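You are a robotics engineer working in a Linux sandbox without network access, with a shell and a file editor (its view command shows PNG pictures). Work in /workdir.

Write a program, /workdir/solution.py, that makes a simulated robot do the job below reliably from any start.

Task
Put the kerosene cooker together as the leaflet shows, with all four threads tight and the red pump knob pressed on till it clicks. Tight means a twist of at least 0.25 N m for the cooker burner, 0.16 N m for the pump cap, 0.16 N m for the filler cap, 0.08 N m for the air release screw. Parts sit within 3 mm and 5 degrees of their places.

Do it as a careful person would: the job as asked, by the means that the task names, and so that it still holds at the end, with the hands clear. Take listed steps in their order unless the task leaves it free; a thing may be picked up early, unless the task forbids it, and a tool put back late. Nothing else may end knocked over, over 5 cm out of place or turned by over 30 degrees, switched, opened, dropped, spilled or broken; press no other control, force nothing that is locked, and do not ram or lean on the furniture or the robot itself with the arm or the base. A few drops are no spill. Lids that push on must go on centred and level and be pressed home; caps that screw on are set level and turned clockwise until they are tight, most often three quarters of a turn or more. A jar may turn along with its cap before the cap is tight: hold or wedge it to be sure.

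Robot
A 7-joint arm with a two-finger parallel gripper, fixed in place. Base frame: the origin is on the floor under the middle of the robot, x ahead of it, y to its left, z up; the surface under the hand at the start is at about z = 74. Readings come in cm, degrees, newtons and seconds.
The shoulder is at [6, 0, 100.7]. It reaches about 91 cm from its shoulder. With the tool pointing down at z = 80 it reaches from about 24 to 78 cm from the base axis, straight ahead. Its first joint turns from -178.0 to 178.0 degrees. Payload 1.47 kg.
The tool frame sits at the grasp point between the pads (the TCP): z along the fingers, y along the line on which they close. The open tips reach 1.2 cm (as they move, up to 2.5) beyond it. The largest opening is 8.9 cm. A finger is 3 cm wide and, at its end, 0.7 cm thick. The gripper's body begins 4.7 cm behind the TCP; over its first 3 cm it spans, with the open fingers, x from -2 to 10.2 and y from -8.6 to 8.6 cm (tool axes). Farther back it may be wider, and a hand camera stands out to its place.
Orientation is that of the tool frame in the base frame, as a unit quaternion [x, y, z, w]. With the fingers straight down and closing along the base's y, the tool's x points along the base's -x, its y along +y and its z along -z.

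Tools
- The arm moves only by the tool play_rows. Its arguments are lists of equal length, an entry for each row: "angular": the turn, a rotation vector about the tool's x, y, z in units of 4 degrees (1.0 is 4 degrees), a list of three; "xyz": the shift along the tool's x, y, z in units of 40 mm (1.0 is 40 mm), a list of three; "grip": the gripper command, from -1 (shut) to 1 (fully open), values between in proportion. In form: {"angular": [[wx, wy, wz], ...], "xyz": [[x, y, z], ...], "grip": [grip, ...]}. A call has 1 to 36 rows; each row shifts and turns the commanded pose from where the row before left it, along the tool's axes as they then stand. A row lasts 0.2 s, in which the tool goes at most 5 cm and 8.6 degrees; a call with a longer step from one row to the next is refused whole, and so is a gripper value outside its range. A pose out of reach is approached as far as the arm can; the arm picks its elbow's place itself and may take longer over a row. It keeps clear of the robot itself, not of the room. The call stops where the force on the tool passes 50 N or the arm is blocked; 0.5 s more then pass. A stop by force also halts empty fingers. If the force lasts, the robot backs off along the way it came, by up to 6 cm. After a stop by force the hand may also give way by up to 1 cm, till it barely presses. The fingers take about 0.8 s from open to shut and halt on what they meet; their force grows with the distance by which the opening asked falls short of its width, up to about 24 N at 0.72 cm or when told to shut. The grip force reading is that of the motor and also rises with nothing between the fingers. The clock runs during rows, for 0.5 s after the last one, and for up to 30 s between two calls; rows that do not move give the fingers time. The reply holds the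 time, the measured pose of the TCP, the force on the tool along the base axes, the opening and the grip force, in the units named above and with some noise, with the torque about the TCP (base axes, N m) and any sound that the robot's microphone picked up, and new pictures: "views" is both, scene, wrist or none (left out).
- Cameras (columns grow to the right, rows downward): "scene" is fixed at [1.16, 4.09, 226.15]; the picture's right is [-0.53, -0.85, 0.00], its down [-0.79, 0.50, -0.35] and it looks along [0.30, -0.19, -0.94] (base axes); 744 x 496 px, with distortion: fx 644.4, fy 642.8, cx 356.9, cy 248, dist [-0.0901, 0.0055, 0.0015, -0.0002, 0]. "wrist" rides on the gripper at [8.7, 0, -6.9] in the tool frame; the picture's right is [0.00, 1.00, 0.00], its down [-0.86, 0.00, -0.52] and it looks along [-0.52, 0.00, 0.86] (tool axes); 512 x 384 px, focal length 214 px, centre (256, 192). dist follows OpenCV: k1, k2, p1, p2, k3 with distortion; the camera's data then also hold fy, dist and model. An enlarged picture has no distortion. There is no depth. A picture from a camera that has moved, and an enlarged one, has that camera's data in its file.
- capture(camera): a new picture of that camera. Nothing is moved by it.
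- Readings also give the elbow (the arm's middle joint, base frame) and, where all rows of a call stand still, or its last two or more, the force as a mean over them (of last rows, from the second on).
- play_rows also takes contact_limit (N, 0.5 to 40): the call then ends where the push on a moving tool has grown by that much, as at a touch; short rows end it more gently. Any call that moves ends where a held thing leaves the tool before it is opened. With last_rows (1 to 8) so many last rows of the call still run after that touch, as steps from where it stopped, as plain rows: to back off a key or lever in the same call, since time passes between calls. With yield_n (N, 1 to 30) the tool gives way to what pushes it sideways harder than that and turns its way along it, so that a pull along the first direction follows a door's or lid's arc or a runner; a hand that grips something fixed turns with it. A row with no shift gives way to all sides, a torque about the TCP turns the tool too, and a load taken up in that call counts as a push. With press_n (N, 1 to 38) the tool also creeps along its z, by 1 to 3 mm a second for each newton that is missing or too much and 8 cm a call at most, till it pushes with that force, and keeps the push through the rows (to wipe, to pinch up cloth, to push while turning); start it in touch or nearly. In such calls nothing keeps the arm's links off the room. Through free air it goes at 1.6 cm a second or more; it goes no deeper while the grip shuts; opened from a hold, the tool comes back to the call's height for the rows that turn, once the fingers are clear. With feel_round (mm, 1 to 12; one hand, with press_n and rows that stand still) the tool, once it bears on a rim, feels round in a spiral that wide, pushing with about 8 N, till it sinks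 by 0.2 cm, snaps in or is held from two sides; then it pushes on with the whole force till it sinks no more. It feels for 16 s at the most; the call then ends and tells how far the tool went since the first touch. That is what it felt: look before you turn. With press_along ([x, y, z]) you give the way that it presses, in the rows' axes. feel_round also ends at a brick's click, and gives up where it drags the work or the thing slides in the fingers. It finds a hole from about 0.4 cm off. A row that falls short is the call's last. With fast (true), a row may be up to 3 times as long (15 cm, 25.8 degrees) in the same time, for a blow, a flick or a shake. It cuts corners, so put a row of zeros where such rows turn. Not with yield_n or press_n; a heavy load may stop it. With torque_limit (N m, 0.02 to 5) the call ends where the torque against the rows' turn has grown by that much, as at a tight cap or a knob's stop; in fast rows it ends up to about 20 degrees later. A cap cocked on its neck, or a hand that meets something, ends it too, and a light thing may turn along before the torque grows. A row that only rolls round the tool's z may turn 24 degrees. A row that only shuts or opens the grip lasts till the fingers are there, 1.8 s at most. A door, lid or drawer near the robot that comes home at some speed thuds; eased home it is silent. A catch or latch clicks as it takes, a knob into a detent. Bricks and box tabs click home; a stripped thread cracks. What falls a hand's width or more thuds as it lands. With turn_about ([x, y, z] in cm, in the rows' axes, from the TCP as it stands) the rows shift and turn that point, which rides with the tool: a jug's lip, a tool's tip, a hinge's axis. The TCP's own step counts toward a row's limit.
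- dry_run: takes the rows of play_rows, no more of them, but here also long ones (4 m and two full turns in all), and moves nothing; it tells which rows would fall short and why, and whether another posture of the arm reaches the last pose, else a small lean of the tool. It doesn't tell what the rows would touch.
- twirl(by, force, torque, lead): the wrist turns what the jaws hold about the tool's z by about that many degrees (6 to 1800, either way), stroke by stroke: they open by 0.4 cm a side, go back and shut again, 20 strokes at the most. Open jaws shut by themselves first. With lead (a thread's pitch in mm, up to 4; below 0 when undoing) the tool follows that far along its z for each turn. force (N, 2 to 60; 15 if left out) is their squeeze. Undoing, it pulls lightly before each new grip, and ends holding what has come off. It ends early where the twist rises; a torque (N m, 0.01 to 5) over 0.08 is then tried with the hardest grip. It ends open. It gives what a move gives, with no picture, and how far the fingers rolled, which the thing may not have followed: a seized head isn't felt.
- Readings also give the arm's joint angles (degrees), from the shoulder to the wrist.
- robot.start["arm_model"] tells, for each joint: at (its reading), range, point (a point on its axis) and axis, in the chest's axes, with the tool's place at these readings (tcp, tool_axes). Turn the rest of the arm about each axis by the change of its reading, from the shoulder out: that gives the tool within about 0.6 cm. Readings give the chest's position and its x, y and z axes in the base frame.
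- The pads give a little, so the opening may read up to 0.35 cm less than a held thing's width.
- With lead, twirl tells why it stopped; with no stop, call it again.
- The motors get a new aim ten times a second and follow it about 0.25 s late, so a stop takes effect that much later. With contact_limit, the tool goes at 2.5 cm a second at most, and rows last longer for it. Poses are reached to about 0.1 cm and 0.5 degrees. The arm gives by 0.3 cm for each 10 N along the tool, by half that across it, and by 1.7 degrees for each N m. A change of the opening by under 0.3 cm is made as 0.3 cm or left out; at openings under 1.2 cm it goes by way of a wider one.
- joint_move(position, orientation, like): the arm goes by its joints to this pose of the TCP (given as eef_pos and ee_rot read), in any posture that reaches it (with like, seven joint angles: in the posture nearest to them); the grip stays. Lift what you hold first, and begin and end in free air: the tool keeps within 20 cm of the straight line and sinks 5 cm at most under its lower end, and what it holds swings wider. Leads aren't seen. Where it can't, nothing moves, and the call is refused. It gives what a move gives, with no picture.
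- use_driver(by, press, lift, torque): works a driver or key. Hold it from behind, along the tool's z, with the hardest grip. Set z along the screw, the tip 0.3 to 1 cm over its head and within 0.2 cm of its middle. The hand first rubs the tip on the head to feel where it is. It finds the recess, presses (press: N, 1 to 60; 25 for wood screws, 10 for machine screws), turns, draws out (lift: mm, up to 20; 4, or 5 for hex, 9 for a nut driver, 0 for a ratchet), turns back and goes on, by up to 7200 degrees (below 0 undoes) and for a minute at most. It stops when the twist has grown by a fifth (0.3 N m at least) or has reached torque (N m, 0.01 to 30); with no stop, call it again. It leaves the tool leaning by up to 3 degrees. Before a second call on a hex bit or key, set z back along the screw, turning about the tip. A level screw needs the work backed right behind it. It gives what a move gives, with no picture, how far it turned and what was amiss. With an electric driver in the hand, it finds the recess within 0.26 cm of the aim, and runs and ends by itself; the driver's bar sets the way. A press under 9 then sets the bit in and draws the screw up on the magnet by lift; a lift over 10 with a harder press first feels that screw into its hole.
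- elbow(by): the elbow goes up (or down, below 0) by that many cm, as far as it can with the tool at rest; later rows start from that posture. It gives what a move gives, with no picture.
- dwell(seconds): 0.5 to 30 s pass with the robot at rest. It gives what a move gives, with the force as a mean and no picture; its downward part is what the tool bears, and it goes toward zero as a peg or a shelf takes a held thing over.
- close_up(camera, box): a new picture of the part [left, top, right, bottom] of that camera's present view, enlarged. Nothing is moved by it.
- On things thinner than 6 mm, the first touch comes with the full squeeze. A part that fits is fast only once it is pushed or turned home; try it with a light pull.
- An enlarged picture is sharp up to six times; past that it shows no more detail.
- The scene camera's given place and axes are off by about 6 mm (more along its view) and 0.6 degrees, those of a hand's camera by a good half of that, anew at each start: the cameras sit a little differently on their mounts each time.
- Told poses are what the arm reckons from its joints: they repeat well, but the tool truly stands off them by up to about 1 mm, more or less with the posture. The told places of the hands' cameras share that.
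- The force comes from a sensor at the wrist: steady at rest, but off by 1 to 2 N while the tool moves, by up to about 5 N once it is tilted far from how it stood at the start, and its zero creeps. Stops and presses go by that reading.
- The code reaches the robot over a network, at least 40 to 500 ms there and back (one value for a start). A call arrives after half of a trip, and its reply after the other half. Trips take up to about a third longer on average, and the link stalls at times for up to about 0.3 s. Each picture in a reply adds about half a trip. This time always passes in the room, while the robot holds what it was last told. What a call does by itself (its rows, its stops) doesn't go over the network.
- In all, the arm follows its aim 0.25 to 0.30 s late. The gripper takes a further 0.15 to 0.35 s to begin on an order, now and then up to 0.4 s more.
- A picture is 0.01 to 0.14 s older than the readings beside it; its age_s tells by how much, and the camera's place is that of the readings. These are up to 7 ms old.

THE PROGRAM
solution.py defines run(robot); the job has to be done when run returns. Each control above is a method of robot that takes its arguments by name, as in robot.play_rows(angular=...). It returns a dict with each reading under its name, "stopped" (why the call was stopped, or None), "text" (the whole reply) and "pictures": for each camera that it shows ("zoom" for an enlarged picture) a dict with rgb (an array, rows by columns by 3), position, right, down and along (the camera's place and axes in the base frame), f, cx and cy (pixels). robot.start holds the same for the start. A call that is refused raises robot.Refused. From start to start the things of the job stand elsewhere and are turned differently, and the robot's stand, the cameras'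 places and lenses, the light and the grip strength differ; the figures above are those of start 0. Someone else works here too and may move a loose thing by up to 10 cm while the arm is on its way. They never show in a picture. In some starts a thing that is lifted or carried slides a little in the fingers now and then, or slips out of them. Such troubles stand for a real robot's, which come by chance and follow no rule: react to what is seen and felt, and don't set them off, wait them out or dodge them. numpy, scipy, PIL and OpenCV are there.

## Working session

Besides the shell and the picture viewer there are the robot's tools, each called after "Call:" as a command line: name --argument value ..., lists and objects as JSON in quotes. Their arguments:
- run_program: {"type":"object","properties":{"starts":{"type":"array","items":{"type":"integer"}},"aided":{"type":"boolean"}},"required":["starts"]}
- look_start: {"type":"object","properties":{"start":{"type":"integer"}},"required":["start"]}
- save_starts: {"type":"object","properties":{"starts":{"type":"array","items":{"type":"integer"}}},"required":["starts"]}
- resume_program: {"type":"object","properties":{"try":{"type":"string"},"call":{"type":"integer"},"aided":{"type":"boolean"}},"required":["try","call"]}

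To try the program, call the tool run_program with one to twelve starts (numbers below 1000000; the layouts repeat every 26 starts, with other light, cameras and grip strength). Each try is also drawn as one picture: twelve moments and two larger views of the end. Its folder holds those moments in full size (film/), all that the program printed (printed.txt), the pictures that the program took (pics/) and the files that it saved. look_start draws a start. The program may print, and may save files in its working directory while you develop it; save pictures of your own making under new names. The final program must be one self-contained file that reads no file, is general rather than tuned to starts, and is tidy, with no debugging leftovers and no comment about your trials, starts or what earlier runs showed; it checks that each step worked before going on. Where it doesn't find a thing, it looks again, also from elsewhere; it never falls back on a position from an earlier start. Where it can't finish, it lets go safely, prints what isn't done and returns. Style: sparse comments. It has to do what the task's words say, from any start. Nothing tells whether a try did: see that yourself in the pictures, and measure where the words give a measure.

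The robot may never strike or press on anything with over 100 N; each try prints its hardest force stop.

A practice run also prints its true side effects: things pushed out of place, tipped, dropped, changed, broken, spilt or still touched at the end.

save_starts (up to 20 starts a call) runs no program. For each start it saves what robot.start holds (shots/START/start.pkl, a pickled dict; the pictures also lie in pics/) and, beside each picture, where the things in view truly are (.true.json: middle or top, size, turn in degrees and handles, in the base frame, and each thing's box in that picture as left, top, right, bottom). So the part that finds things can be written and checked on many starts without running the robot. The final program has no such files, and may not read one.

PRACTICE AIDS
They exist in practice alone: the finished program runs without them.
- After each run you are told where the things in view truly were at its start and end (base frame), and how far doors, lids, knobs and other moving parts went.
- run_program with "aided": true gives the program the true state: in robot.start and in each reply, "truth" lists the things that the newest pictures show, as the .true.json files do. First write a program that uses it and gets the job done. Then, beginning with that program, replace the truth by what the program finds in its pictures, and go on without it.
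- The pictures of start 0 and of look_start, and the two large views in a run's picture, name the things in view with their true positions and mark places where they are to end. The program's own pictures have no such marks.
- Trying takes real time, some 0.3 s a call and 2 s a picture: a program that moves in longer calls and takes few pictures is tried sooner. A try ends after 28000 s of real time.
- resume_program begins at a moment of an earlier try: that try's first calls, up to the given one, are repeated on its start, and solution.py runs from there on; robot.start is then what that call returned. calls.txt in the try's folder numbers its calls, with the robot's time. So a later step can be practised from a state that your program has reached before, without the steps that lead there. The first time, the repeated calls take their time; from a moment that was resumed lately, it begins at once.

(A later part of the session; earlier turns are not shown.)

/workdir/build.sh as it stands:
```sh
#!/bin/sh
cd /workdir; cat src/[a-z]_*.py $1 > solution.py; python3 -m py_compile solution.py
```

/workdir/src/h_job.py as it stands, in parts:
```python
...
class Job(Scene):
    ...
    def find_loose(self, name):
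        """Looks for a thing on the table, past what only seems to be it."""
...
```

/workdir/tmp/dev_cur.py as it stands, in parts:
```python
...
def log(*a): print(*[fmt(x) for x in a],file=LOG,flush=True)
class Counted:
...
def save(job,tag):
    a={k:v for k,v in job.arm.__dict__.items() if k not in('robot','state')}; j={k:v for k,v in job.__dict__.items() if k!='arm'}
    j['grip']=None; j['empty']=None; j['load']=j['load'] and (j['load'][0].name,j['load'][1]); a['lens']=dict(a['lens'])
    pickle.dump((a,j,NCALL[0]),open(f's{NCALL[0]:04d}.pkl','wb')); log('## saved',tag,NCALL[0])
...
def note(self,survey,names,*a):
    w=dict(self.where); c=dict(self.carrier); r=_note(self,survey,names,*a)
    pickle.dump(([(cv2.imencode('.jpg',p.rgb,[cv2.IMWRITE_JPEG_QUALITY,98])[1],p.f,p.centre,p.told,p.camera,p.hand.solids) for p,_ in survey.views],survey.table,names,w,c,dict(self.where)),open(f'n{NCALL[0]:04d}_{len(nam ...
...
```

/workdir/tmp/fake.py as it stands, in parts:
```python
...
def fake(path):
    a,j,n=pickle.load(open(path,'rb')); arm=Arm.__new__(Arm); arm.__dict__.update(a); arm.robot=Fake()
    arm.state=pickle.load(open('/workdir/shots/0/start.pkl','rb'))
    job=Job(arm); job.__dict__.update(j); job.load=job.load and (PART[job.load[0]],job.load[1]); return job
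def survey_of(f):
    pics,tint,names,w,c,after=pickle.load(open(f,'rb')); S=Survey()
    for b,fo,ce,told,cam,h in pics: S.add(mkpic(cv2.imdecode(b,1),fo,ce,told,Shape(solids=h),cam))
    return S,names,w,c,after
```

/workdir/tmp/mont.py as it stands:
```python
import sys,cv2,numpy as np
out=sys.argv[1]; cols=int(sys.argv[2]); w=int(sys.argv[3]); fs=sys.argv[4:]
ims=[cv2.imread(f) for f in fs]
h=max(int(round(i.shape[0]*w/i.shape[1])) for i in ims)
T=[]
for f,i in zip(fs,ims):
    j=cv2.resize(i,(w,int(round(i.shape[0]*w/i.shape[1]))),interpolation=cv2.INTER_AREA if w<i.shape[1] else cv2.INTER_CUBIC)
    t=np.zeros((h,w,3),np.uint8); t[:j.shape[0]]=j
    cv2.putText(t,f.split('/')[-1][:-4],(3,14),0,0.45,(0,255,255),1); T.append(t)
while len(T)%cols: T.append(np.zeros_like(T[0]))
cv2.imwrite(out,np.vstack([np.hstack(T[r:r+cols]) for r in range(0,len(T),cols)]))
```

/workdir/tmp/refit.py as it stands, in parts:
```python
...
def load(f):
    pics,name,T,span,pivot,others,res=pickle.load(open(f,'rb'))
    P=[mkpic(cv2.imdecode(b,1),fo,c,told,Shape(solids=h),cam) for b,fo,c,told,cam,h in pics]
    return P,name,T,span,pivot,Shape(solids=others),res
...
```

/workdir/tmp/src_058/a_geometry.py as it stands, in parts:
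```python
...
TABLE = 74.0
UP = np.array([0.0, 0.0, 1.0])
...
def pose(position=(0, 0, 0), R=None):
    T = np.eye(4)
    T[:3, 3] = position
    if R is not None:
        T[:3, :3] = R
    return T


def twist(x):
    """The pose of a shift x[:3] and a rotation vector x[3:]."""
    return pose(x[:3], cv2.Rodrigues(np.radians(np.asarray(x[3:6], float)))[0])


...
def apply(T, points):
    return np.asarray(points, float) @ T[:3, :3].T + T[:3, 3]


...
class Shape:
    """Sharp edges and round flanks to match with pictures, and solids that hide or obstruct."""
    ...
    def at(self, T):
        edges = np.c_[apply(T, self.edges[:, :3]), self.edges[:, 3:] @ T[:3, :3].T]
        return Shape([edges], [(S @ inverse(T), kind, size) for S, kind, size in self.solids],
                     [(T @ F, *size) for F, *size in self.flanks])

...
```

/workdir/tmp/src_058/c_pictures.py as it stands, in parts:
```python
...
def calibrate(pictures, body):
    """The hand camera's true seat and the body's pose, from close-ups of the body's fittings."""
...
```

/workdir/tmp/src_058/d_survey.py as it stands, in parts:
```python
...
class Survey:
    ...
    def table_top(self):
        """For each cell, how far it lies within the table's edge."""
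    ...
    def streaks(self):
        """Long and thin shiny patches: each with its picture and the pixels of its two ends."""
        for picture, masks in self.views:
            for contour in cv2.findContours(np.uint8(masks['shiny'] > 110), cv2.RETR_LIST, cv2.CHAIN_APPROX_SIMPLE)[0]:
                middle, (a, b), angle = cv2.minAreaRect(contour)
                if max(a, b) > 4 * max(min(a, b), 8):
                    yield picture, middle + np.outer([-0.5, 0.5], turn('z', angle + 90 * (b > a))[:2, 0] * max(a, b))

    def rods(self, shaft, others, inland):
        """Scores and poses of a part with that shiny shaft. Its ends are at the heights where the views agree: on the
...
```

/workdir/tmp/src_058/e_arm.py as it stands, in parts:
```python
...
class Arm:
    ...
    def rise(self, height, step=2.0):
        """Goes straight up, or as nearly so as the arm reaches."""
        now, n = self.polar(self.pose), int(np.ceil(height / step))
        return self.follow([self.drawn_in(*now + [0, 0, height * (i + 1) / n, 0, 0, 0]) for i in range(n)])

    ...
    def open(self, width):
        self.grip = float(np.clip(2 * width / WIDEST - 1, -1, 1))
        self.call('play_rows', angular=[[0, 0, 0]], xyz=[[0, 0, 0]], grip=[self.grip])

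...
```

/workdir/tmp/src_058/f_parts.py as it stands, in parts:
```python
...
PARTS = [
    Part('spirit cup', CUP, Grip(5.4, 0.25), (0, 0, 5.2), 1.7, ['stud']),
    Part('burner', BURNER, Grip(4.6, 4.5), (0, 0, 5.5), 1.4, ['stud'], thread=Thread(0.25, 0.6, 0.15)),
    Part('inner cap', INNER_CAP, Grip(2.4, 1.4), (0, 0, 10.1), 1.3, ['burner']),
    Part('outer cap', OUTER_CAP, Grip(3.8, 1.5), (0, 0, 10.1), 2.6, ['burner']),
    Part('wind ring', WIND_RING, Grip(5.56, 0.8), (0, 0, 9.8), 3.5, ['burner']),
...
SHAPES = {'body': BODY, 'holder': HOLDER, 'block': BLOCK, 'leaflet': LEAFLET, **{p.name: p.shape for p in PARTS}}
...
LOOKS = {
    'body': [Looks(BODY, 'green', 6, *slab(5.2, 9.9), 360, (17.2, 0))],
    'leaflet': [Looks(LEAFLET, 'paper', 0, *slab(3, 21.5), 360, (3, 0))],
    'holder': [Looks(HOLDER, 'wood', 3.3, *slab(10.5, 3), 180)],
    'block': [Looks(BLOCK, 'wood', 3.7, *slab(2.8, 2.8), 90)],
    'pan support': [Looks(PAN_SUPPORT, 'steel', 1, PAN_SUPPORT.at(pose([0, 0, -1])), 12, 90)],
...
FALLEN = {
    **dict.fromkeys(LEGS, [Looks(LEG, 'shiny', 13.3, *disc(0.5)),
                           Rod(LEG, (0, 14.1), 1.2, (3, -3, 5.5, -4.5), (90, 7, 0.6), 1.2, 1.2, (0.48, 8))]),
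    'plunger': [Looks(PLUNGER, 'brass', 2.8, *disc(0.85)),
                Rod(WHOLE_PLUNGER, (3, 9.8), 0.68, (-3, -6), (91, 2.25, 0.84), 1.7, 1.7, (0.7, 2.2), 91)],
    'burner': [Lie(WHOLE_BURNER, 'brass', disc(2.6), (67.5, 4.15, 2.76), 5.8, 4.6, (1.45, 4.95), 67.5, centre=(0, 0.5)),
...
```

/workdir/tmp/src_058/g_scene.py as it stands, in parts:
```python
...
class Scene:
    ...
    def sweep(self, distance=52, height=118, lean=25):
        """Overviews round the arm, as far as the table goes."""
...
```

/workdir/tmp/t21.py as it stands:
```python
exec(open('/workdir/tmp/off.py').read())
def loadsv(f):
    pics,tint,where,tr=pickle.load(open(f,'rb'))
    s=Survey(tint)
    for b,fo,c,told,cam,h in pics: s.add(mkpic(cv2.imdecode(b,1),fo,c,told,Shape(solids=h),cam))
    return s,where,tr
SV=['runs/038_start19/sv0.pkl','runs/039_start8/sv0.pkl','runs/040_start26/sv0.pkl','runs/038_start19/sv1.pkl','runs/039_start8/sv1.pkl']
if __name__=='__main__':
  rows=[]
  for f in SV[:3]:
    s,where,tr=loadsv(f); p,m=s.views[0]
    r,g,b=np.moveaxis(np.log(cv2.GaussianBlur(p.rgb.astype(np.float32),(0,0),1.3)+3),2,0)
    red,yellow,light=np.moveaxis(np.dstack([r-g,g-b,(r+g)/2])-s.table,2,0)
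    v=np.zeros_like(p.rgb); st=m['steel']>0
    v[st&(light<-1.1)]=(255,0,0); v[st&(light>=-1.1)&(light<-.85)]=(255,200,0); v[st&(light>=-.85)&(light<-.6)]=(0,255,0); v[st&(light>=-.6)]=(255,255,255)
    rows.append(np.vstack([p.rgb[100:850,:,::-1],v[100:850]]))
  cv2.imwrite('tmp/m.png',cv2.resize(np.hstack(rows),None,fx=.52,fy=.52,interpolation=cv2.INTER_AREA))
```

```bash
cd /workdir && P=runs/061_start169/pics; python3 tmp/mont.py tmp/m.png 6 256 $(for n in 394 398 401 427 428 433 434 477 480 485 489 500 501 508 514 517 529 530 531 532 533; do echo $P/${n}_zoom.png; done); python3 - <<'E'
import json
for n in '394 398 401 427 428 433 434 477 480 485 489 500 501 508 514 517'.split():
    j=json.load(open(f'/workdir/runs/061_start169/pics/{n}_zoom.json')); print(n,j['position'],j['f'])
E
```

```text
394 [47.86, -35.81, 106.61] 1265.0
398 [57.43, -19.43, 106.65] 1274.3
401 [38.98, -26.92, 119.45] 684.2
427 [56.01, -48.91, 108.71] 1281.8
428 [56.01, -48.91, 108.71] 1282.8
433 [55.81, -48.93, 99.87] 1281.8
434 [55.81, -48.93, 99.87] 1282.8
477 [26.11, -36.54, 103.94] 503.5
480 [37.3, -27.39, 104.0] 505.5
485 [31.51, -30.98, 100.81] 795.5
489 [31.32, -30.9, 98.6] 807.3
500 [54.69, -28.71, 103.74] 502.8
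501 [54.69, -28.71, 103.73] 1281.8
508 [55.11, -28.95, 102.02] 875.0
514 [27.57, -73.12, 91.03] 409.3
517 [27.66, -72.93, 86.56] 339.3
```

View /workdir/tmp/m.png

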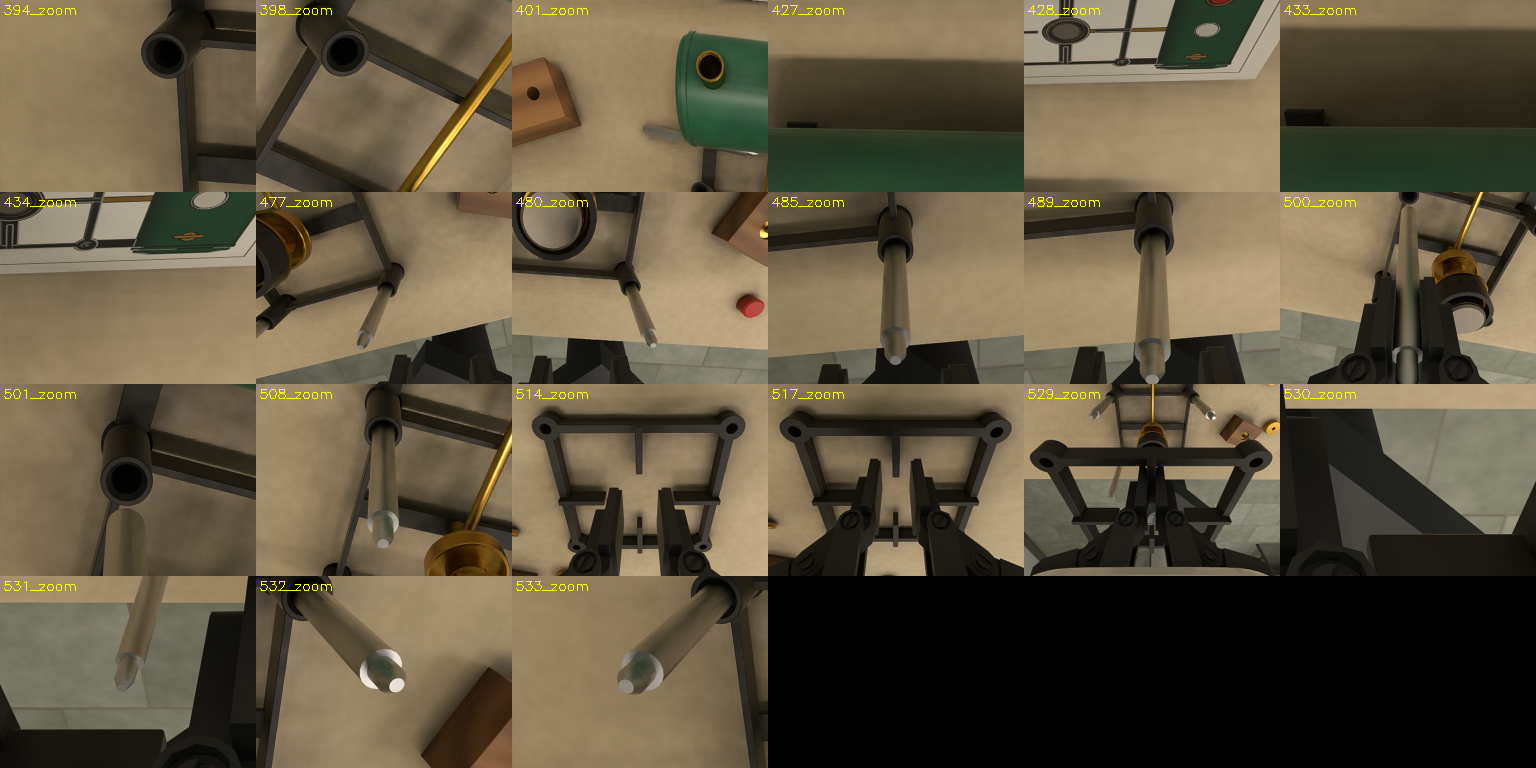

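```bash
cd /workdir; ls runs/061_start170/film runs/061_start167/film | tr '\n' ' '; python3 tmp/mont.py tmp/m.png 2 700 $(ls runs/061_start170/film/*.png | sed -n '8p;10p') $(ls runs/061_start167/film/*.png | sed -n '8p;12p')
```

```text
runs/061_start167/film: 00_0s.png 01_27s.png 02_89s.png 03_167s.png 04_212s.png 05_271s.png 06_335s.png 07_413s.png 08_513s.png 09_680s.png 10_841s.png 11_1021s.png  runs/061_start170/film: 00_0s.png 01_38s.png 02_135s.png 03_182s.png 04_256s.png 05_357s.png 06_492s.png 07_684s.png 08_957s.png 09_1118s.png 10_1309s.png 11_1481s.png 
```

View /workdir/tmp/m.png

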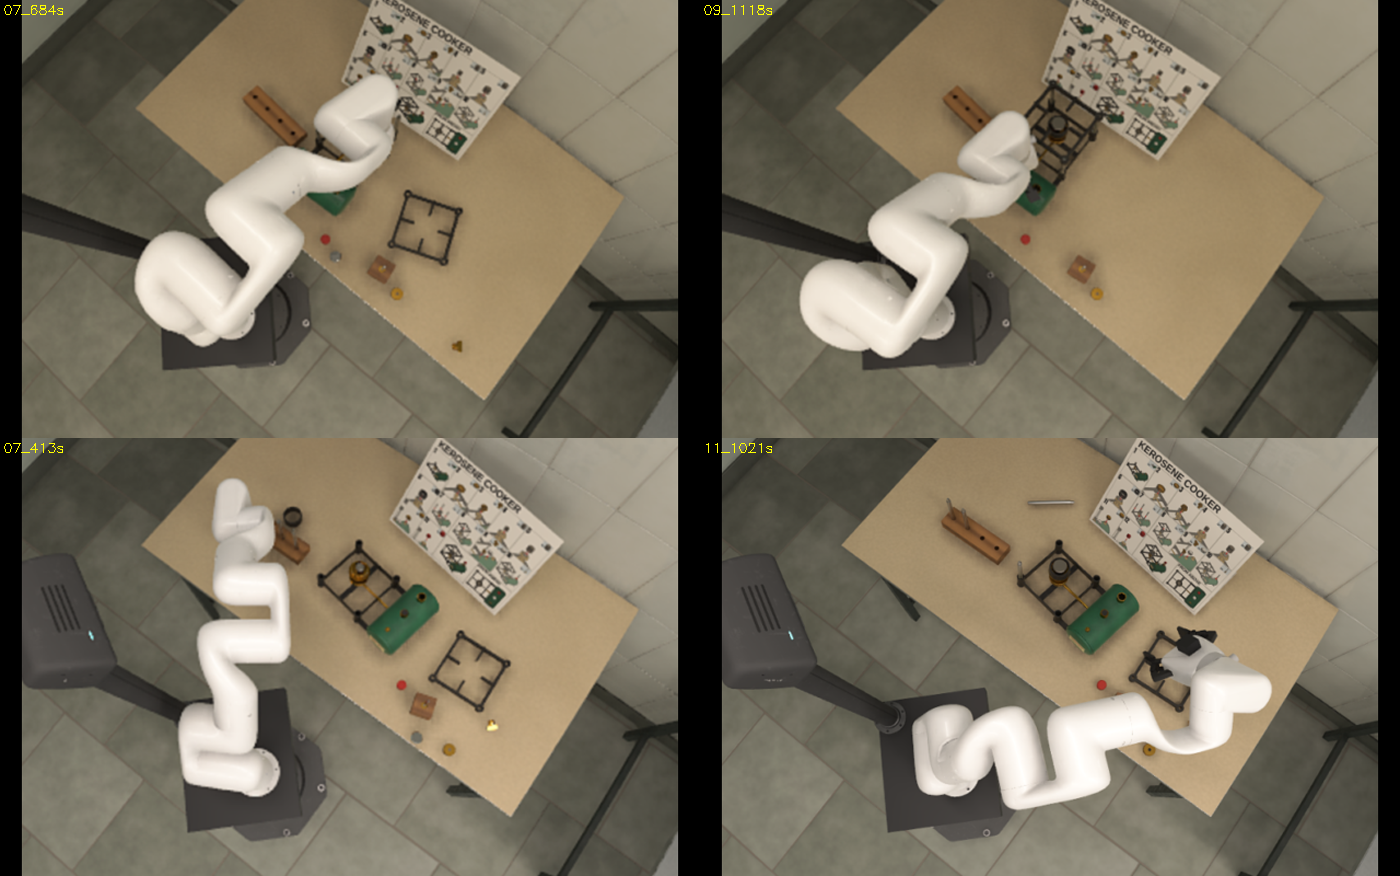

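```bash
cd /workdir && cat src/e_arm.py; sed -n 1,60p src/b_things.py
```

```text
# ---------------------------------------------------------------- the arm

CAMERA = pose([8.675, 0, -6.995], np.array([[0, 1, 0], [-0.8558, 0, -0.5173], [-0.5173, 0, 0.8558]]).T)
WIDEST = 8.89
FOREARM = 6.5


def between(A, B, step=4.0, angle=8.0):
    """Evenly spaced poses from A (left out) to B."""
    shift, spin = B[:3, 3] - A[:3, 3], Rotation.from_matrix(A[:3, :3].T @ B[:3, :3]).as_rotvec(degrees=True)
    n = int(max(1, np.ceil(np.linalg.norm(shift) / step), np.ceil(np.linalg.norm(spin) / angle)))
    return [pose(shift * i / n) @ A @ twist(np.r_[0, 0, 0, spin * i / n]) for i in range(1, n + 1)]


class Arm:
    def __init__(self, robot):
        self.robot, self.state = robot, robot.start
        self.grip, self.resting = 1.0, False
        self.mount = np.zeros(6)
        self.lens = robot.start['pictures']['wrist']
        model = robot.start['arm_model']
        chest = pose(robot.start['chest position'], np.array(robot.start['chest axes']).T)
        self.zero, self.limits = np.array(model['at']), np.array(model['range'])
        self.pivots, self.axes = apply(chest, model['point']), unit(np.array(model['axis']) @ chest[:3, :3].T)
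        self.tool = chest @ pose(model['tcp'], np.array(model['tool_axes']).T)
        self.shoulder = self.pivots[1]

    @property
    def pose(self):
        return pose(self.state['eef_pos'], Rotation.from_quat(self.state['ee_rot']).as_matrix())

    @property
    def opening(self):
        return self.state['opening']

    def polar(self, T):
        """Bearing, distance and height of the tool, its yaw from the bearing, its lean and sway."""
        out = T[:3, 3] - self.shoulder
        yaw, lean, sway = hand_angles(T)
        return np.array([heading(out), np.hypot(out[0], out[1]), T[2, 3], wrap(yaw - heading(out)), lean, sway])

    def present(self):
        """polar() of the tool now, its yaw counted the way that the last joint is wound."""
        now = self.polar(self.pose)
        now[3] = wrap(now[3] + self.state['joint angles'][6]) - self.state['joint angles'][6]
        return now

    def from_polar(self, bearing, distance, height, yaw, lean, sway=0.0):
        x, y, _ = self.shoulder + turn('z', bearing) @ [distance, 0, 0]
        return pose([x, y, height], hand_axes(bearing + yaw, lean, sway))

    def wrist(self, T):
        """The way from the shoulder to the last joint but one, which stands beside the tool's axis."""
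        out = T[:3, 3] - 24.67 * T[:3, 2] - self.shoulder
        return out - 7.6 * unit(out - (out @ T[:3, 2]) * T[:3, 2])

    def slack(self, T):
        """By how much the pose lies within the arm's reach."""
        out = self.wrist(T)
        return min(64.9 - np.linalg.norm(out), np.linalg.norm(out) - 18, np.hypot(out[0], out[1]) - 11)

    def drawn_in(self, bearing, distance, *rest):
        """from_polar(), brought as much nearer to the shoulder as the arm's reach demands."""
        while self.slack(self.from_polar(bearing, distance, *rest)) < 0.4 and distance > 45:
            distance -= 0.2
        return self.from_polar(bearing, distance, *rest)

    def forearm(self, T):
        """Centres of balls of FOREARM's radius that wrap the wrist and the forearm."""
        out = self.wrist(T)
        return self.shoulder + np.array([out - s * (unit(out) - 0.25 * UP) for s in (0, 7, 14)])

    def links(self, joints):
        """The tool's pose, and each joint's point and axis."""
        T, points, axes = np.eye(4), [], []
        for point, axis, angle in zip(self.pivots, self.axes, joints - self.zero):
            points.append(apply(T, point))
            axes.append(T[:3, :3] @ axis)
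            T = T @ pose(point) @ twist(np.r_[0, 0, 0, axis * angle]) @ pose(-point)
        return T @ self.tool, np.array(points), np.array(axes)

    def posture(self, T):
        """Joint angles for the pose with the elbow up, or None."""
        bearing, _, _, yaw = self.polar(T)[:4]
        joints = np.array([bearing, 17, 0, 86, 0, 69, -yaw])
        for i in range(50):
            now, points, axes = self.links(joints)
            error = np.r_[T[:3, 3] - now[:3, 3], 20 * cv2.Rodrigues(T[:3, :3] @ now[:3, :3].T)[0].ravel()]
            if i >= 12 and np.linalg.norm(error) < 0.02:
                return joints
            J = np.vstack([np.cross(axes, now[:3, 3] - points).T, 20 * axes.T])
            upright = np.array([0, 0, 1, 0, 0.25, 0, 0]) * (i < 12)
            step = np.linalg.solve(J.T @ J + np.diag(upright + 0.5), J.T @ error - upright * np.radians(joints))
            joints = joints + np.degrees(step) * min(1, 0.35 / (np.abs(step).max() + 1e-9))
            joints = np.clip(joints, self.limits[:, 0] + 4, self.limits[:, 1] - 4)
        return None

    def call(self, name, **arguments):
        self.state = getattr(self.robot, name)(**arguments)
        self.resting = name == 'dwell'
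        return self.state

    def rest(self):
        if not self.resting:
            self.call('dwell', seconds=0.5)

    def follow(self, poses, **options):
        """Plays the poses as rows; returns why it stopped, or None."""
        for first in range(0, len(poses), 36):
            path = [poses[first - 1] if first else self.pose] + poses[first:first + 36]
            steps = [inverse(A) @ B for A, B in zip(path, path[1:])]
            reply = self.call(
                'play_rows', xyz=[(s[:3, 3] / 4).tolist() for s in steps], grip=[self.grip] * len(steps),
                angular=[(Rotation.from_matrix(s[:3, :3]).as_rotvec(degrees=True) / 4).tolist() for s in steps],
                **options)
            if reply['stopped']:
                return reply['stopped'].split(';')[0]
            if not self.is_at(path[-1], 1.5):
                return 'fell short'
        return None

    def is_at(self, goal, within):
        error = inverse(goal) @ self.pose
        return np.linalg.norm(error[:3, 3]) < within and np.abs(error[:3, :3] - np.eye(3)).max() < within / 10

    def move(self, goal, step, **options):
        return self.follow(between(self.pose, goal, step), **options)

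    def rise(self, height, step=2.0):
        """Goes straight up, or as nearly so as the arm reaches."""
        now, n = self.polar(self.pose), int(np.ceil(height / step))
        return self.follow([self.drawn_in(*now + [0, 0, height * (i + 1) / n, 0, 0, 0]) for i in range(n)])

    def edge_to(self, goal):
        """Goes there slowly, ready to stop at a touch."""
        stop = self.move(goal, 0.5, contact_limit=8)
        if stop:
            raise Trouble(f'something is in the way ({stop})')

    def sink_to(self, height, force):
        """Goes down to that height, or until it touches something."""
        return self.move(raised(self.pose, height - self.pose[2, 3]), 0.15, contact_limit=force)

    def settle(self, goal, point=(0, 0, 0), within=0.06):
        """Nudges the tool until the point that rides with it is right over its goal: the joints stick."""
        for _ in range(4):
            self.rest()
            error = apply(goal, point) - apply(self.pose, point)
            if np.hypot(error[0], error[1]) < within:
                return
            self.move(pose(error * [0.7, 0.7, 0]) @ self.pose, 1.0)

    def open(self, width):
        self.grip = float(np.clip(2 * width / WIDEST - 1, -1, 1))
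        self.call('play_rows', angular=[[0, 0, 0]], xyz=[[0, 0, 0]], grip=[self.grip])

    def roll(self, degrees, step, lead=0.0, **options):
        """Turns about the tool's z, clockwise from above, and sinks by lead."""
        n = int(np.ceil(abs(degrees) / step))
        return self.call('play_rows', angular=[[0, 0, degrees / n / 4]] * n, xyz=[[0, 0, lead / n / 4]] * n,
                         grip=[self.grip] * n, **options)['stopped']

    def press(self, force, rows=10, **options):
        """Pushes straight down with that force."""
        return self.call('play_rows', angular=[[0, 0, 0]] * rows, xyz=[[0, 0, 0]] * rows, grip=[self.grip] * rows,
                         press_n=force, press_along=(-self.pose[2, :3]).tolist(), **options)

    def straighten(self):
        """Brings the elbow back up if it has wandered."""
        joints = self.posture(self.pose)
        if joints is not None and np.abs(joints - self.state['joint angles']).max() > 25:
            with contextlib.suppress(self.robot.Refused):
                if self.pose[2, 3] > TABLE + 30:
                    self.call('joint_move', position=self.state['eef_pos'], orientation=self.state['ee_rot'],
                              like=joints.tolist())
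                else:
                    self.call('elbow', by=20)

    def snap(self, *rows):
        """One picture, pieced together from rows of equal close-ups."""
        self.rest()
        tiles = [[self.robot.close_up(camera='wrist', box=[float(b) for b in window])['pictures']['zoom']
                  for window in row] for row in rows]
        data = dict(tiles[0][0], rgb=np.vstack([np.hstack([tile['rgb'] for tile in row]) for row in tiles]))
        tool = np.array([data['right'], data['down'], data['along']]).T @ CAMERA[:3, :3].T
        data['position'] = self.pose[:3, 3] + tool @ CAMERA[:3, 3]
        return Picture(data, self.mount, gripper(self.opening).at(self.pose))

    def overview(self):
        return self.snap(*[[(x, y, x + 160, y + 120) for x in (96, 256)] for y in (0, 120, 240)])

    def look(self, points, margin):
        """A close-up round the points, or None if they are out of view."""
        q = apply(inverse(self.pose @ CAMERA @ twist(self.mount)), np.reshape(points, (-1, 3)))
        if q[:, 2].min() < 2:
            return None
        size = np.array(self.lens['rgb'].shape[1::-1])
        uv = self.lens['f'] * q[:, :2] / q[:, 2:] + [self.lens['cx'], self.lens['cy']]
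        pad = (self.lens['f'] * margin * np.linalg.norm(q, axis=1) / q[:, 2] ** 2)[:, None]
        low, high = np.clip((uv - pad).min(0), 0, size), np.clip((uv + pad).max(0), 0, size)
        if not ((uv.mean(0) > 0) & (uv.mean(0) < size)).all():
            return None
        half = size / 2 * np.clip(((high - low) / size).max(), 1 / 6, 1)
        middle = np.clip((low + high) / 2, half, size - half)
        return self.snap([np.clip(np.r_[middle - half, middle + half], 0, np.r_[size, size])])


# ---------------------------------------------------------------- the things, each with its foot at the origin

CUP = revolved([(2.69, 1.4), (2.49, 1.4), (0.54, 0.28)], [(2.69, 0, 1.4, 2.49), (2.69, 0, 0.28, 0.54)],
               [(2.7, 0.2, 1.3)])
BURNER = revolved([(0.6, 5.68), (2.9, 4.3), (2.05, 5.8), (2.26, 5.8)],
                  [(2.3, 4.3, 5.8, 2.0), (2.9, 4, 4.3), (0.6, 4.3, 5.68), (1.28, 0, 1.6), (1.1, 2.2, 4)])
WHOLE_BURNER = BURNER + revolved([(1.28, 0), (0.6, 0), (1.28, 1.6), (2.9, 4)], [], [(1.28, 0.1, 1.5), (2.28, 4.5, 5.6)])
INNER_CAP = revolved([(1.0, 2.5), (1.2, 2.3)], [(1.2, 0, 2.3), (1.0, 0, 2.5)], [(1.2, 0.2, 2.2)])
OUTER_CAP = revolved([(1.7, 3.17), (1.9, 2.97)], [(1.9, 0, 2.97), (1.7, 0, 3.17)], [(1.9, 0.2, 2.9)])
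WIND_RING = revolved([(2.78, 2.6), (2.38, 2.6)], [(2.78, 0, 2.6, 2.38)], [(2.78, 0.2, 2.5)])
FILLER_CAP = revolved([(1.4, 1.6), (1.6, 1.4)], [(1.6, 0, 1.4), (1.4, 0, 1.6)])
PUMP_CAP = revolved([(0.41, 1.45), (1.56, 1.45)], [(1.56, 0, 1.45, 0.41)])
KNOB = revolved([(1.1, 1.9), (1.3, 1.7), (1.3, 0.05)], [(1.3, 0, 1.7), (1.1, 0, 1.9)], [(1.3, 0.2, 1.6)])
LEG = revolved([(0.2, 14.1), (0.6, 12.8), (0.6, 0.15)], [(0.6, 0, 12.8), (0.4, 12.8, 13.7)],
               [(0.6, 0.5, 12.6), (0.4, 12.9, 13.6)])
SPIGOT = revolved([(0.2, 14.1), (0.6, 12.8)], [(0.6, 0, 12.8), (0.4, 12.8, 13.7)], [(0.4, 12.9, 13.6)])
PLUNGER = revolved([(0.22, 9.8), (0.85, 3.05)], [(0.85, 0, 3.05), (0.34, 3, 9.6)], [(0.34, 3.6, 9.5)])
WHOLE_PLUNGER = Shape([circle(0.85, 3.05), circle(0.85, 1.5), circle(0.5, 0)], PLUNGER.solids,
                      [(0.85, 0.2, 2.9), (0.33, 3.2, 9.5)])

PAN_SUPPORT = fourfold(Shape(
    [circle(0.46, 1.4, 7.5, 7.5), circle(1.08, 1.4, 7.5, 7.5)]
    + [lines([(x, s * 0.6, 1.4), (x, s * 6.2, 1.4)], 0.5) for x in (7.1, 7.9) for s in (-1, 1)]
    + [lines([(7.9, -0.25, 2), (3.4, -0.25, 2), (3.4, 0.25, 2), (7.9, 0.25, 2)], 0.4)],
    [box([7.1, -7.5, 0], [7.9, 7.5, 1.42]), box([3.4, -0.25, 0.6], [7.9, 0.25, 2])]
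) + revolved([], [(1.08, 0, 1.4, 0.46)]).at(pose([7.5, 7.5, 0])))

WING = [(0.82, 1.15), (1.43, 1.64), (1.48, 1.79), (1.48, 2.23), (1.38, 2.48), (1.13, 2.58)]
AIR_SCREW = Shape(
    [circle(0.82, 0), circle(0.42, 0), circle(0.82, 1.1)]
    + [lines([(x, y, z) for x, z in WING] + [(-x, y, z) for x, z in WING[::-1]], 0.1) for y in (-0.25, 0.25)],
    [tube(0.82, 0, 1.1), box([-1.43, -0.25, 1.65], [1.43, 0.25, 2.4]), box([-1.1, -0.25, 1.38], [1.1, 0.25, 2.55]),
     box([-0.8, -0.25, 1], [0.8, 0.25, 2])], [(0.82, 0.05, 1.05)])

LEGS = [f'leg {i + 1}' for i in range(4)]
LEG_HOLES = (-8.0, -2.667, 2.667, 8.0)
HOLDER = Shape([lines([(-10.5, -3, 3.6), (10.5, -3, 3.6), (10.5, 3, 3.6), (-10.5, 3, 3.6)], 0.5, True)],
               [box([-10.5, -3, 0], [10.5, 3, 3.6])])
BLOCK = Shape([lines([(-2.8, -2.8, 4), (2.8, -2.8, 4), (2.8, 2.8, 4), (-2.8, 2.8, 4)], 0.3, True), circle(0.95, 4)],
              [box([-2.8, -2.8, 0], [2.8, 2.8, 3.75])])
LEAFLET = Shape([lines([(0, -21, 20), (0, -21, 0.3), (0, 21, 0.3), (0, 21, 20)], 0.8)],
                [box([0, -21, 0], [0.5, 21, 29.7])]).at(pose(R=turn('y', 30))) \
    + Shape(solids=[box([0, -21, 0], [18, 21, 1]), box([7, -21, 0], [16, 21, 12])])

# The body's origin is under the burner's stud; x runs to the tank, y to the pump's end of it.
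SOCKETS = [(-7.5, -7.5), (-7.5, 7.5), (7.5, -7.5), (7.5, 7.5)]
VALVE, FILLER, PUMP = (17.2, -6.63), (17.2, -0.43), (17.2, 5.97)
STUD = Shape([circle(0.39, 6.87), polygon(1.3, 5.2, 6, 30)], [tube(0.45, 5.2, 6.8), tube(1.12, 0, 5.2)])
SOCKET = revolved([(1.05, 5.13), (0.82, 5.13)], [(1.05, 0, 5.13)])
VALVE_STUD = revolved([(0.2, 12.2)], [(0.25, 11, 12.15), (0.65, 10, 11)], [(0.25, 11.3, 12.1)])
FILLER_NECK = revolved([(1.0, 12.1)], [(1.0, 10, 12.1)])
PUMP_NECK = revolved([(1.2, 12.2), (1.04, 12.2)], [(1.2, 10, 12.2, 1.04)])
FRAME = Shape(solids=[tube(5.1, -9.7, 9.7)]).at(pose([17.2, 0, 5.5], turn('x', 90))) \
    + fourfold(Shape(solids=[box([7.2, -7.5, 0], [7.8, 7.5, 2.6])])) \
    + Shape(solids=[box([0, -0.4, 2.5], [13, 0.4, 4]), box([-0.9, -7.5, 0], [0.9, 7.5, 1]),
                    box([7.5, -8.5, 0], [22, -6.3, 1]), box([7.5, 6.3, 0], [22, 8.5, 1])])
FITTINGS = [(STUD, (0, 0, 6)), (VALVE_STUD, (*VALVE, 12)), (FILLER_NECK, (*FILLER, 12)), (PUMP_NECK, (*PUMP, 12))] \
    + [(SOCKET, (*s, 5)) for s in SOCKETS]
```

Call:
save_starts --starts '[167,169]'

```text
shots/167: start.pkl, pics/000_scene.true.json, pics/000_wrist.true.json
shots/169: start.pkl, pics/000_scene.true.json, pics/000_wrist.true.json
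```

```bash
cd /workdir && cp -r src tmp/src_061 && cat tmp/sub.py && cat > tmp/rebuild.py <<'E'

import types
def rebuild(robot,start,ndone,guess):
    st=pickle.load(open(f'/workdir/shots/{start}/start.pkl','rb'))
    arm=Arm(types.SimpleNamespace(start=st,Refused=robot.Refused)); arm.robot=Counted(robot); arm.state=robot.start
    job=Job(arm); arm.open(3); arm.rise(max(0.1,TABLE+32-arm.pose[2,3]))
    survey=job.sweep(); job.note(survey,['body'])
    done=PARTS[:ndone]
    for p in done: job.where[p.name]=job.where['body']@p.seat; job.carrier[p.name]='body'
    job.calibrate()
    for picture,_ in survey.views: picture.camera=picture.told@twist(arm.mount)
    job.inland=survey.table_top()
    keep={p.name:job.where[p.name] for p in done}
    job.note(survey,[n for n in LOOKS if n!='body' and n not in keep])
    for n,T in keep.items(): job.where[n]=T; job.carrier[n]='body'
    lost=PARTS[ndone].name
    job.where[lost]=pose(guess); job.carrier.pop(lost,None)
    save(job,'rebuilt'); return job
E
cat tmp/devlib.py tmp/rebuild.py > tmp/dev_cur.py; cat >> tmp/dev_cur.py <<'E'
def run(robot):
    try:
        job=rebuild(robot,169,8,[50,-22,80])
        job.find_loose('leg 4')
    except Exception: log(traceback.format_exc()); print(traceback.format_exc()[-300:])
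E
./build.sh tmp/dev_cur.py; awk '$2>520 && $2<600' runs/061_start167/calls.txt | awk '{printf "%s:%s:%s ", $1,int($2),substr($4,1,2)}'
```

```text
def sub(f,a,b):
    s=open(f).read(); assert s.count(a)==1,(f,a,s.count(a)); open(f,'w').write(s.replace(a,b))
def cut(f,a,b,new):
    s=open(f).read(); assert s.count(a)==1,(f,a,s.count(a)); i=s.index(a); j=s.index(b,i+1); open(f,'w').write(s[:i]+new+s[j:])
GEO,B,C,D,A,F,G,H=[f'/workdir/src/{n}.py' for n in 'a_geometry b_things c_pictures d_survey e_arm f_parts g_scene h_job'.split()]
L='/workdir/tmp/devlib.py'
306:522:cl 307:524:pl 308:525:dw 309:533:pl 310:534:pl 311:536:pl 312:537:dw 313:537:cl 314:539:pl 315:541:pl 316:542:dw 317:542:cl 318:545:pl 319:546:dw 320:546:cl 321:550:pl 322:552:pl 323:553:pl 324:556:pl 325:557:dw 326:559:pl 327:561:pl 328:564:pl 329:566:pl 330:567:dw 331:568:cl 332:570:pl 333:571:dw 334:571:cl 335:575:pl 336:576:dw 337:576:cl 338:577:cl 339:577:cl 340:577:cl 341:577:cl 342:577:cl 343:580:pl 344:581:dw 345:581:cl 346:581:cl 347:581:cl 348:582:cl 349:582:cl 350:582:cl 351:584:pl 352:586:pl 353:587:dw 354:587:cl 355:588:cl 356:588:cl 357:588:cl 358:588:cl 359:588:cl 360:598:pl 361:599:dw 362:599:cl 363:599:cl 
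```

Call:
resume_program --try "061_start169" --call 350

```text
start 169: the program ran to its end; ended at 976 s after 107 calls; force stops 0; side effects: none; picture: runs/063_start169/film.png
truly, at the start (base frame, cm): kerosene cooker body middle [41.4, -29.1, 80.1], turned -45.0 degrees; spirit cup middle [31.6, -9.1, 74.7], turned -136.0 degrees; inner burner cap middle [53.9, -14.1, 75.2], turned 17.0 degrees; outer burner cap middle [87.8, -3.6, 75.6], turned -106.0 degrees; wind ring middle [43.8, -5.0, 75.3], turned -172.0 degrees; cooker leg middle [73.1, -2.1, 81.6], turned -113.0 degrees; cooker leg middle [71.0, -7.0, 81.6], turned -113.0 degrees; cooker leg middle [68.8, -12.0, 81.6], turned -113.0 degrees; cooker leg middle [66.7, -16.8, 81.6], turned -113.0 degrees; pan support middle [18.8, -62.7, 75.0], turned -139.0 degrees; pump plunger middle [21.6, -38.0, 79.5], turned -159.0 degrees; cooker burner middle [60.5, 6.7, 76.9], turned -107.0 degrees; pump cap middle [16.5, -44.0, 74.7], turned 119.0 degrees; pump knob middle [11.9, -33.9, 75.0], turned 152.0 degrees; filler cap middle [5.0, -44.8, 74.8], turned -97.0 degrees; air release screw middle [27.4, -48.3, 74.7], turned -147.0 degrees
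truly, at the end (base frame, cm): kerosene cooker body middle [41.4, -29.1, 80.1], turned -45.0 degrees; spirit cup middle [36.7, -24.4, 79.9], turned -166.0 degrees; outer burner cap middle [36.7, -24.2, 85.7], turned -150.0 degrees; wind ring middle [36.6, -24.3, 85.1], turned 158.0 degrees; cooker leg middle [52.2, -27.9, 75.3], turned -60.0 degrees; cooker leg middle [36.6, -34.9, 82.2], turned -150.0 degrees; cooker leg middle [36.6, -13.7, 82.2], turned -134.0 degrees; cooker leg middle [26.0, -24.3, 82.2], turned -150.0 degrees; pan support middle [18.8, -62.7, 75.0], turned -139.0 degrees; pump plunger middle [21.6, -38.0, 79.5], turned -159.0 degrees; cooker burner middle [36.6, -24.3, 82.4], turned -170.0 degrees; pump cap middle [16.5, -44.0, 74.7], turned 119.0 degrees; pump knob middle [11.9, -33.9, 75.0], turned 152.0 degrees; filler cap middle [5.0, -44.8, 74.8], turned -97.0 degrees; air release screw middle [27.4, -48.3, 74.7], turned -147.0 degrees; leaflet middle [69.2, -46.2, 87.3], turned -133.0 degrees
```

```bash
cd /workdir; grep -v "^    \." runs/063_start169/log.txt | cut -c1-220; ls runs/063_start169/*.pkl | grep -v "/f0"; cat tmp/fake.py; cat tmp/t23.py | head -50
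```

```text
-- note 43 missing [] {'body': [36.7, -24.0, -45, 0]} 26cpu
-- calibrate ([0.03, -0.24, 0.06, -0.02, 0.24, -0.19], [36.72, -24.38], -44.99) 5.7cpu
-- note 73 missing [] {'leaflet': [62.0, -39.4, -43, 0], 'holder': [70.0, -9.5, 66, 0], 'block': [21.5, -38.2, 21, 0], 'pan support': [18.8, -62.8, 41, 0], 'knob': [12.0, -34.1, 0, 0], 'pump cap': [16.5, -44.2, 0, 0], 'a
## saved rebuilt 73
-- note 98 missing [] {'leg 4': [60.8, -21.2, -51, 79]} 7cpu
runs/063_start169/n0043_1.pkl
runs/063_start169/n0073_8.pkl
runs/063_start169/n0098_1.pkl
runs/063_start169/s0073.pkl
exec(open('/workdir/tmp/off.py').read())
class Fake:
    Refused=KeyError
def fake(path):
    a,j,n=pickle.load(open(path,'rb')); arm=Arm.__new__(Arm); arm.__dict__.update(a); arm.robot=Fake()
    arm.state=pickle.load(open('/workdir/shots/0/start.pkl','rb'))
    job=Job(arm); job.__dict__.update(j); job.load=job.load and (PART[job.load[0]],job.load[1]); return job
def survey_of(f):
    pics,tint,names,w,c,after=pickle.load(open(f,'rb')); S=Survey()
    for b,fo,ce,told,cam,h in pics: S.add(mkpic(cv2.imdecode(b,1),fo,ce,told,Shape(solids=h),cam))
    return S,names,w,c,after
exec(open('/workdir/tmp/t21.py').read().split('if __name')[0])
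for f in SV:
  s,where,tr=loadsv(f)
  for name,TN in (('leg 4','cooker leg'),('plunger','pump plunger')):
    looks=FALLEN[name][1]
    others=sum((SHAPES[n].at(T) for n,T in where.items() if n not in LEGS+['plunger']),Shape())
    ts=[t for t in tr if t['name']==TN]; t0=time.time()
    R=list(s.rods(looks.shaft,others,s.table_top()))
    print(f,name,[t['tilt'] for t in ts],round(time.time()-t0,1))
    for sc,T in sorted(R,key=lambda r:-r[0]):
        cs=[apply(T,z*UP) for z in ((7,) if TN=='cooker leg' else (4.9,12.8-4.9))]
        c,t=min([(c,t) for c in cs for t in ts],key=lambda u:np.linalg.norm(u[0]-u[1]['centre']))
        print(f"   {sc:.2f} tilt {round(tilt(T))} true {t['tilt']}",np.round(c-t['centre'],1).tolist(),end=' |')
    print()
```

```bash
cd /workdir && cat tmp/off.py; cat > tmp/t70.py <<'E'
exec(open('/workdir/tmp/fake.py').read())
S,names,w,c,after=survey_of(sys.argv[1])
others=sum((SHAPES[n].at(T) for n,T in w.items() if n not in names),Shape())
looks=FALLEN[names[0]][1]
R=list(S.rods(looks.shaft,others,S.table_top()))
for sc,T in R: print(round(sc,2),np.round(T[:3,3],1),np.round(apply(T,14.1*UP),1))
ims=[]
for p,m in S.views:
    im=p.rgb[:,:,::-1].copy(); im[m['shiny']>110]=im[m['shiny']>110]//2+np.array([127,0,0],np.uint8)
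    for q,e in S.streaks():
        if q is p: cv2.line(im,tuple(np.int32(e[0])),tuple(np.int32(e[1])),(0,0,255),3)
    ims.append(cv2.resize(im,None,fx=.5,fy=.5,interpolation=cv2.INTER_AREA))
cv2.imwrite('/workdir/tmp/m.png',np.hstack(ims[:3]))
E
./build.sh; python3 tmp/t70.py runs/063_start169/n0098_1.pkl
```

```text
import pickle,time,glob,sys,os
os.chdir('/workdir')
exec(''.join(open(f).read() for f in sorted(glob.glob('src/[a-z]_*.py'))))
sys.path.insert(0,'tmp'); from vis import sheet
TRUE = {'spirit cup':'spirit cup','cooker burner':'burner','inner burner cap':'inner cap','outer burner cap':'outer cap','wind ring':'wind ring','pan support':'pan support','air release screw':'air screw','filler cap':'filler cap','pump plunger':'plunger','pump cap':'pump cap','pump knob':'knob','kerosene cooker body':'body'}
def true_where(truth):
    w={}; n=0
    for t in truth:
        T=standing(*t['centre'][:2],t['yaw']); name=TRUE.get(t['name'])
        if t['name']=='cooker leg': n+=1; w[f'leg {n}']=raised(T,.6)
        elif t['name']=='leaflet': w['leaflet']=T@pose(R=turn('z',90))@pose([-7.4,0,0])
        elif name=='body': w[name]=T@pose([-6.78,.14,0])
        elif name=='plunger': w[name]=raised(T,.6); w['block']=T
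        elif name=='air screw': w[name]=T@LOOKS['air screw'][1].offset
        elif name: w[name]=T
    if n==4:
        L=[w[f'leg {i}'] for i in (1,2,3,4)]; w['holder']=pose(np.r_[np.mean([l[:2,3] for l in L],0),TABLE],L[0][:3,:3])
    return w
def mkpic(rgb,f,centre,told,hand,camera=None):
    p=Picture(dict(rgb=rgb,f=f,cx=centre[0]+.5,cy=centre[1]+.5,position=told[:3,3],right=told[:3,0],down=told[:3,1],along=told[:3,2]),hand=hand)
    if camera is not None: p.camera=camera
    return p
def draw(im,p,shape,T,others=Shape(),c=(255,255,0)):
    for u in p.project(apply(T,p.outline(shape,T,others)[:,:3])): cv2.circle(im,tuple(np.round(u).astype(int)),1,c,-1)
    return im
0.49 [ 60.7 -21.6  72.8] [ 50.3 -28.8  79.1]
0.49 [ 60.7 -21.7  73.7] [ 49.6 -29.7  77. ]
0.51 [ 60.8 -21.1  73.8] [ 50.1 -29.9  76.5]
```

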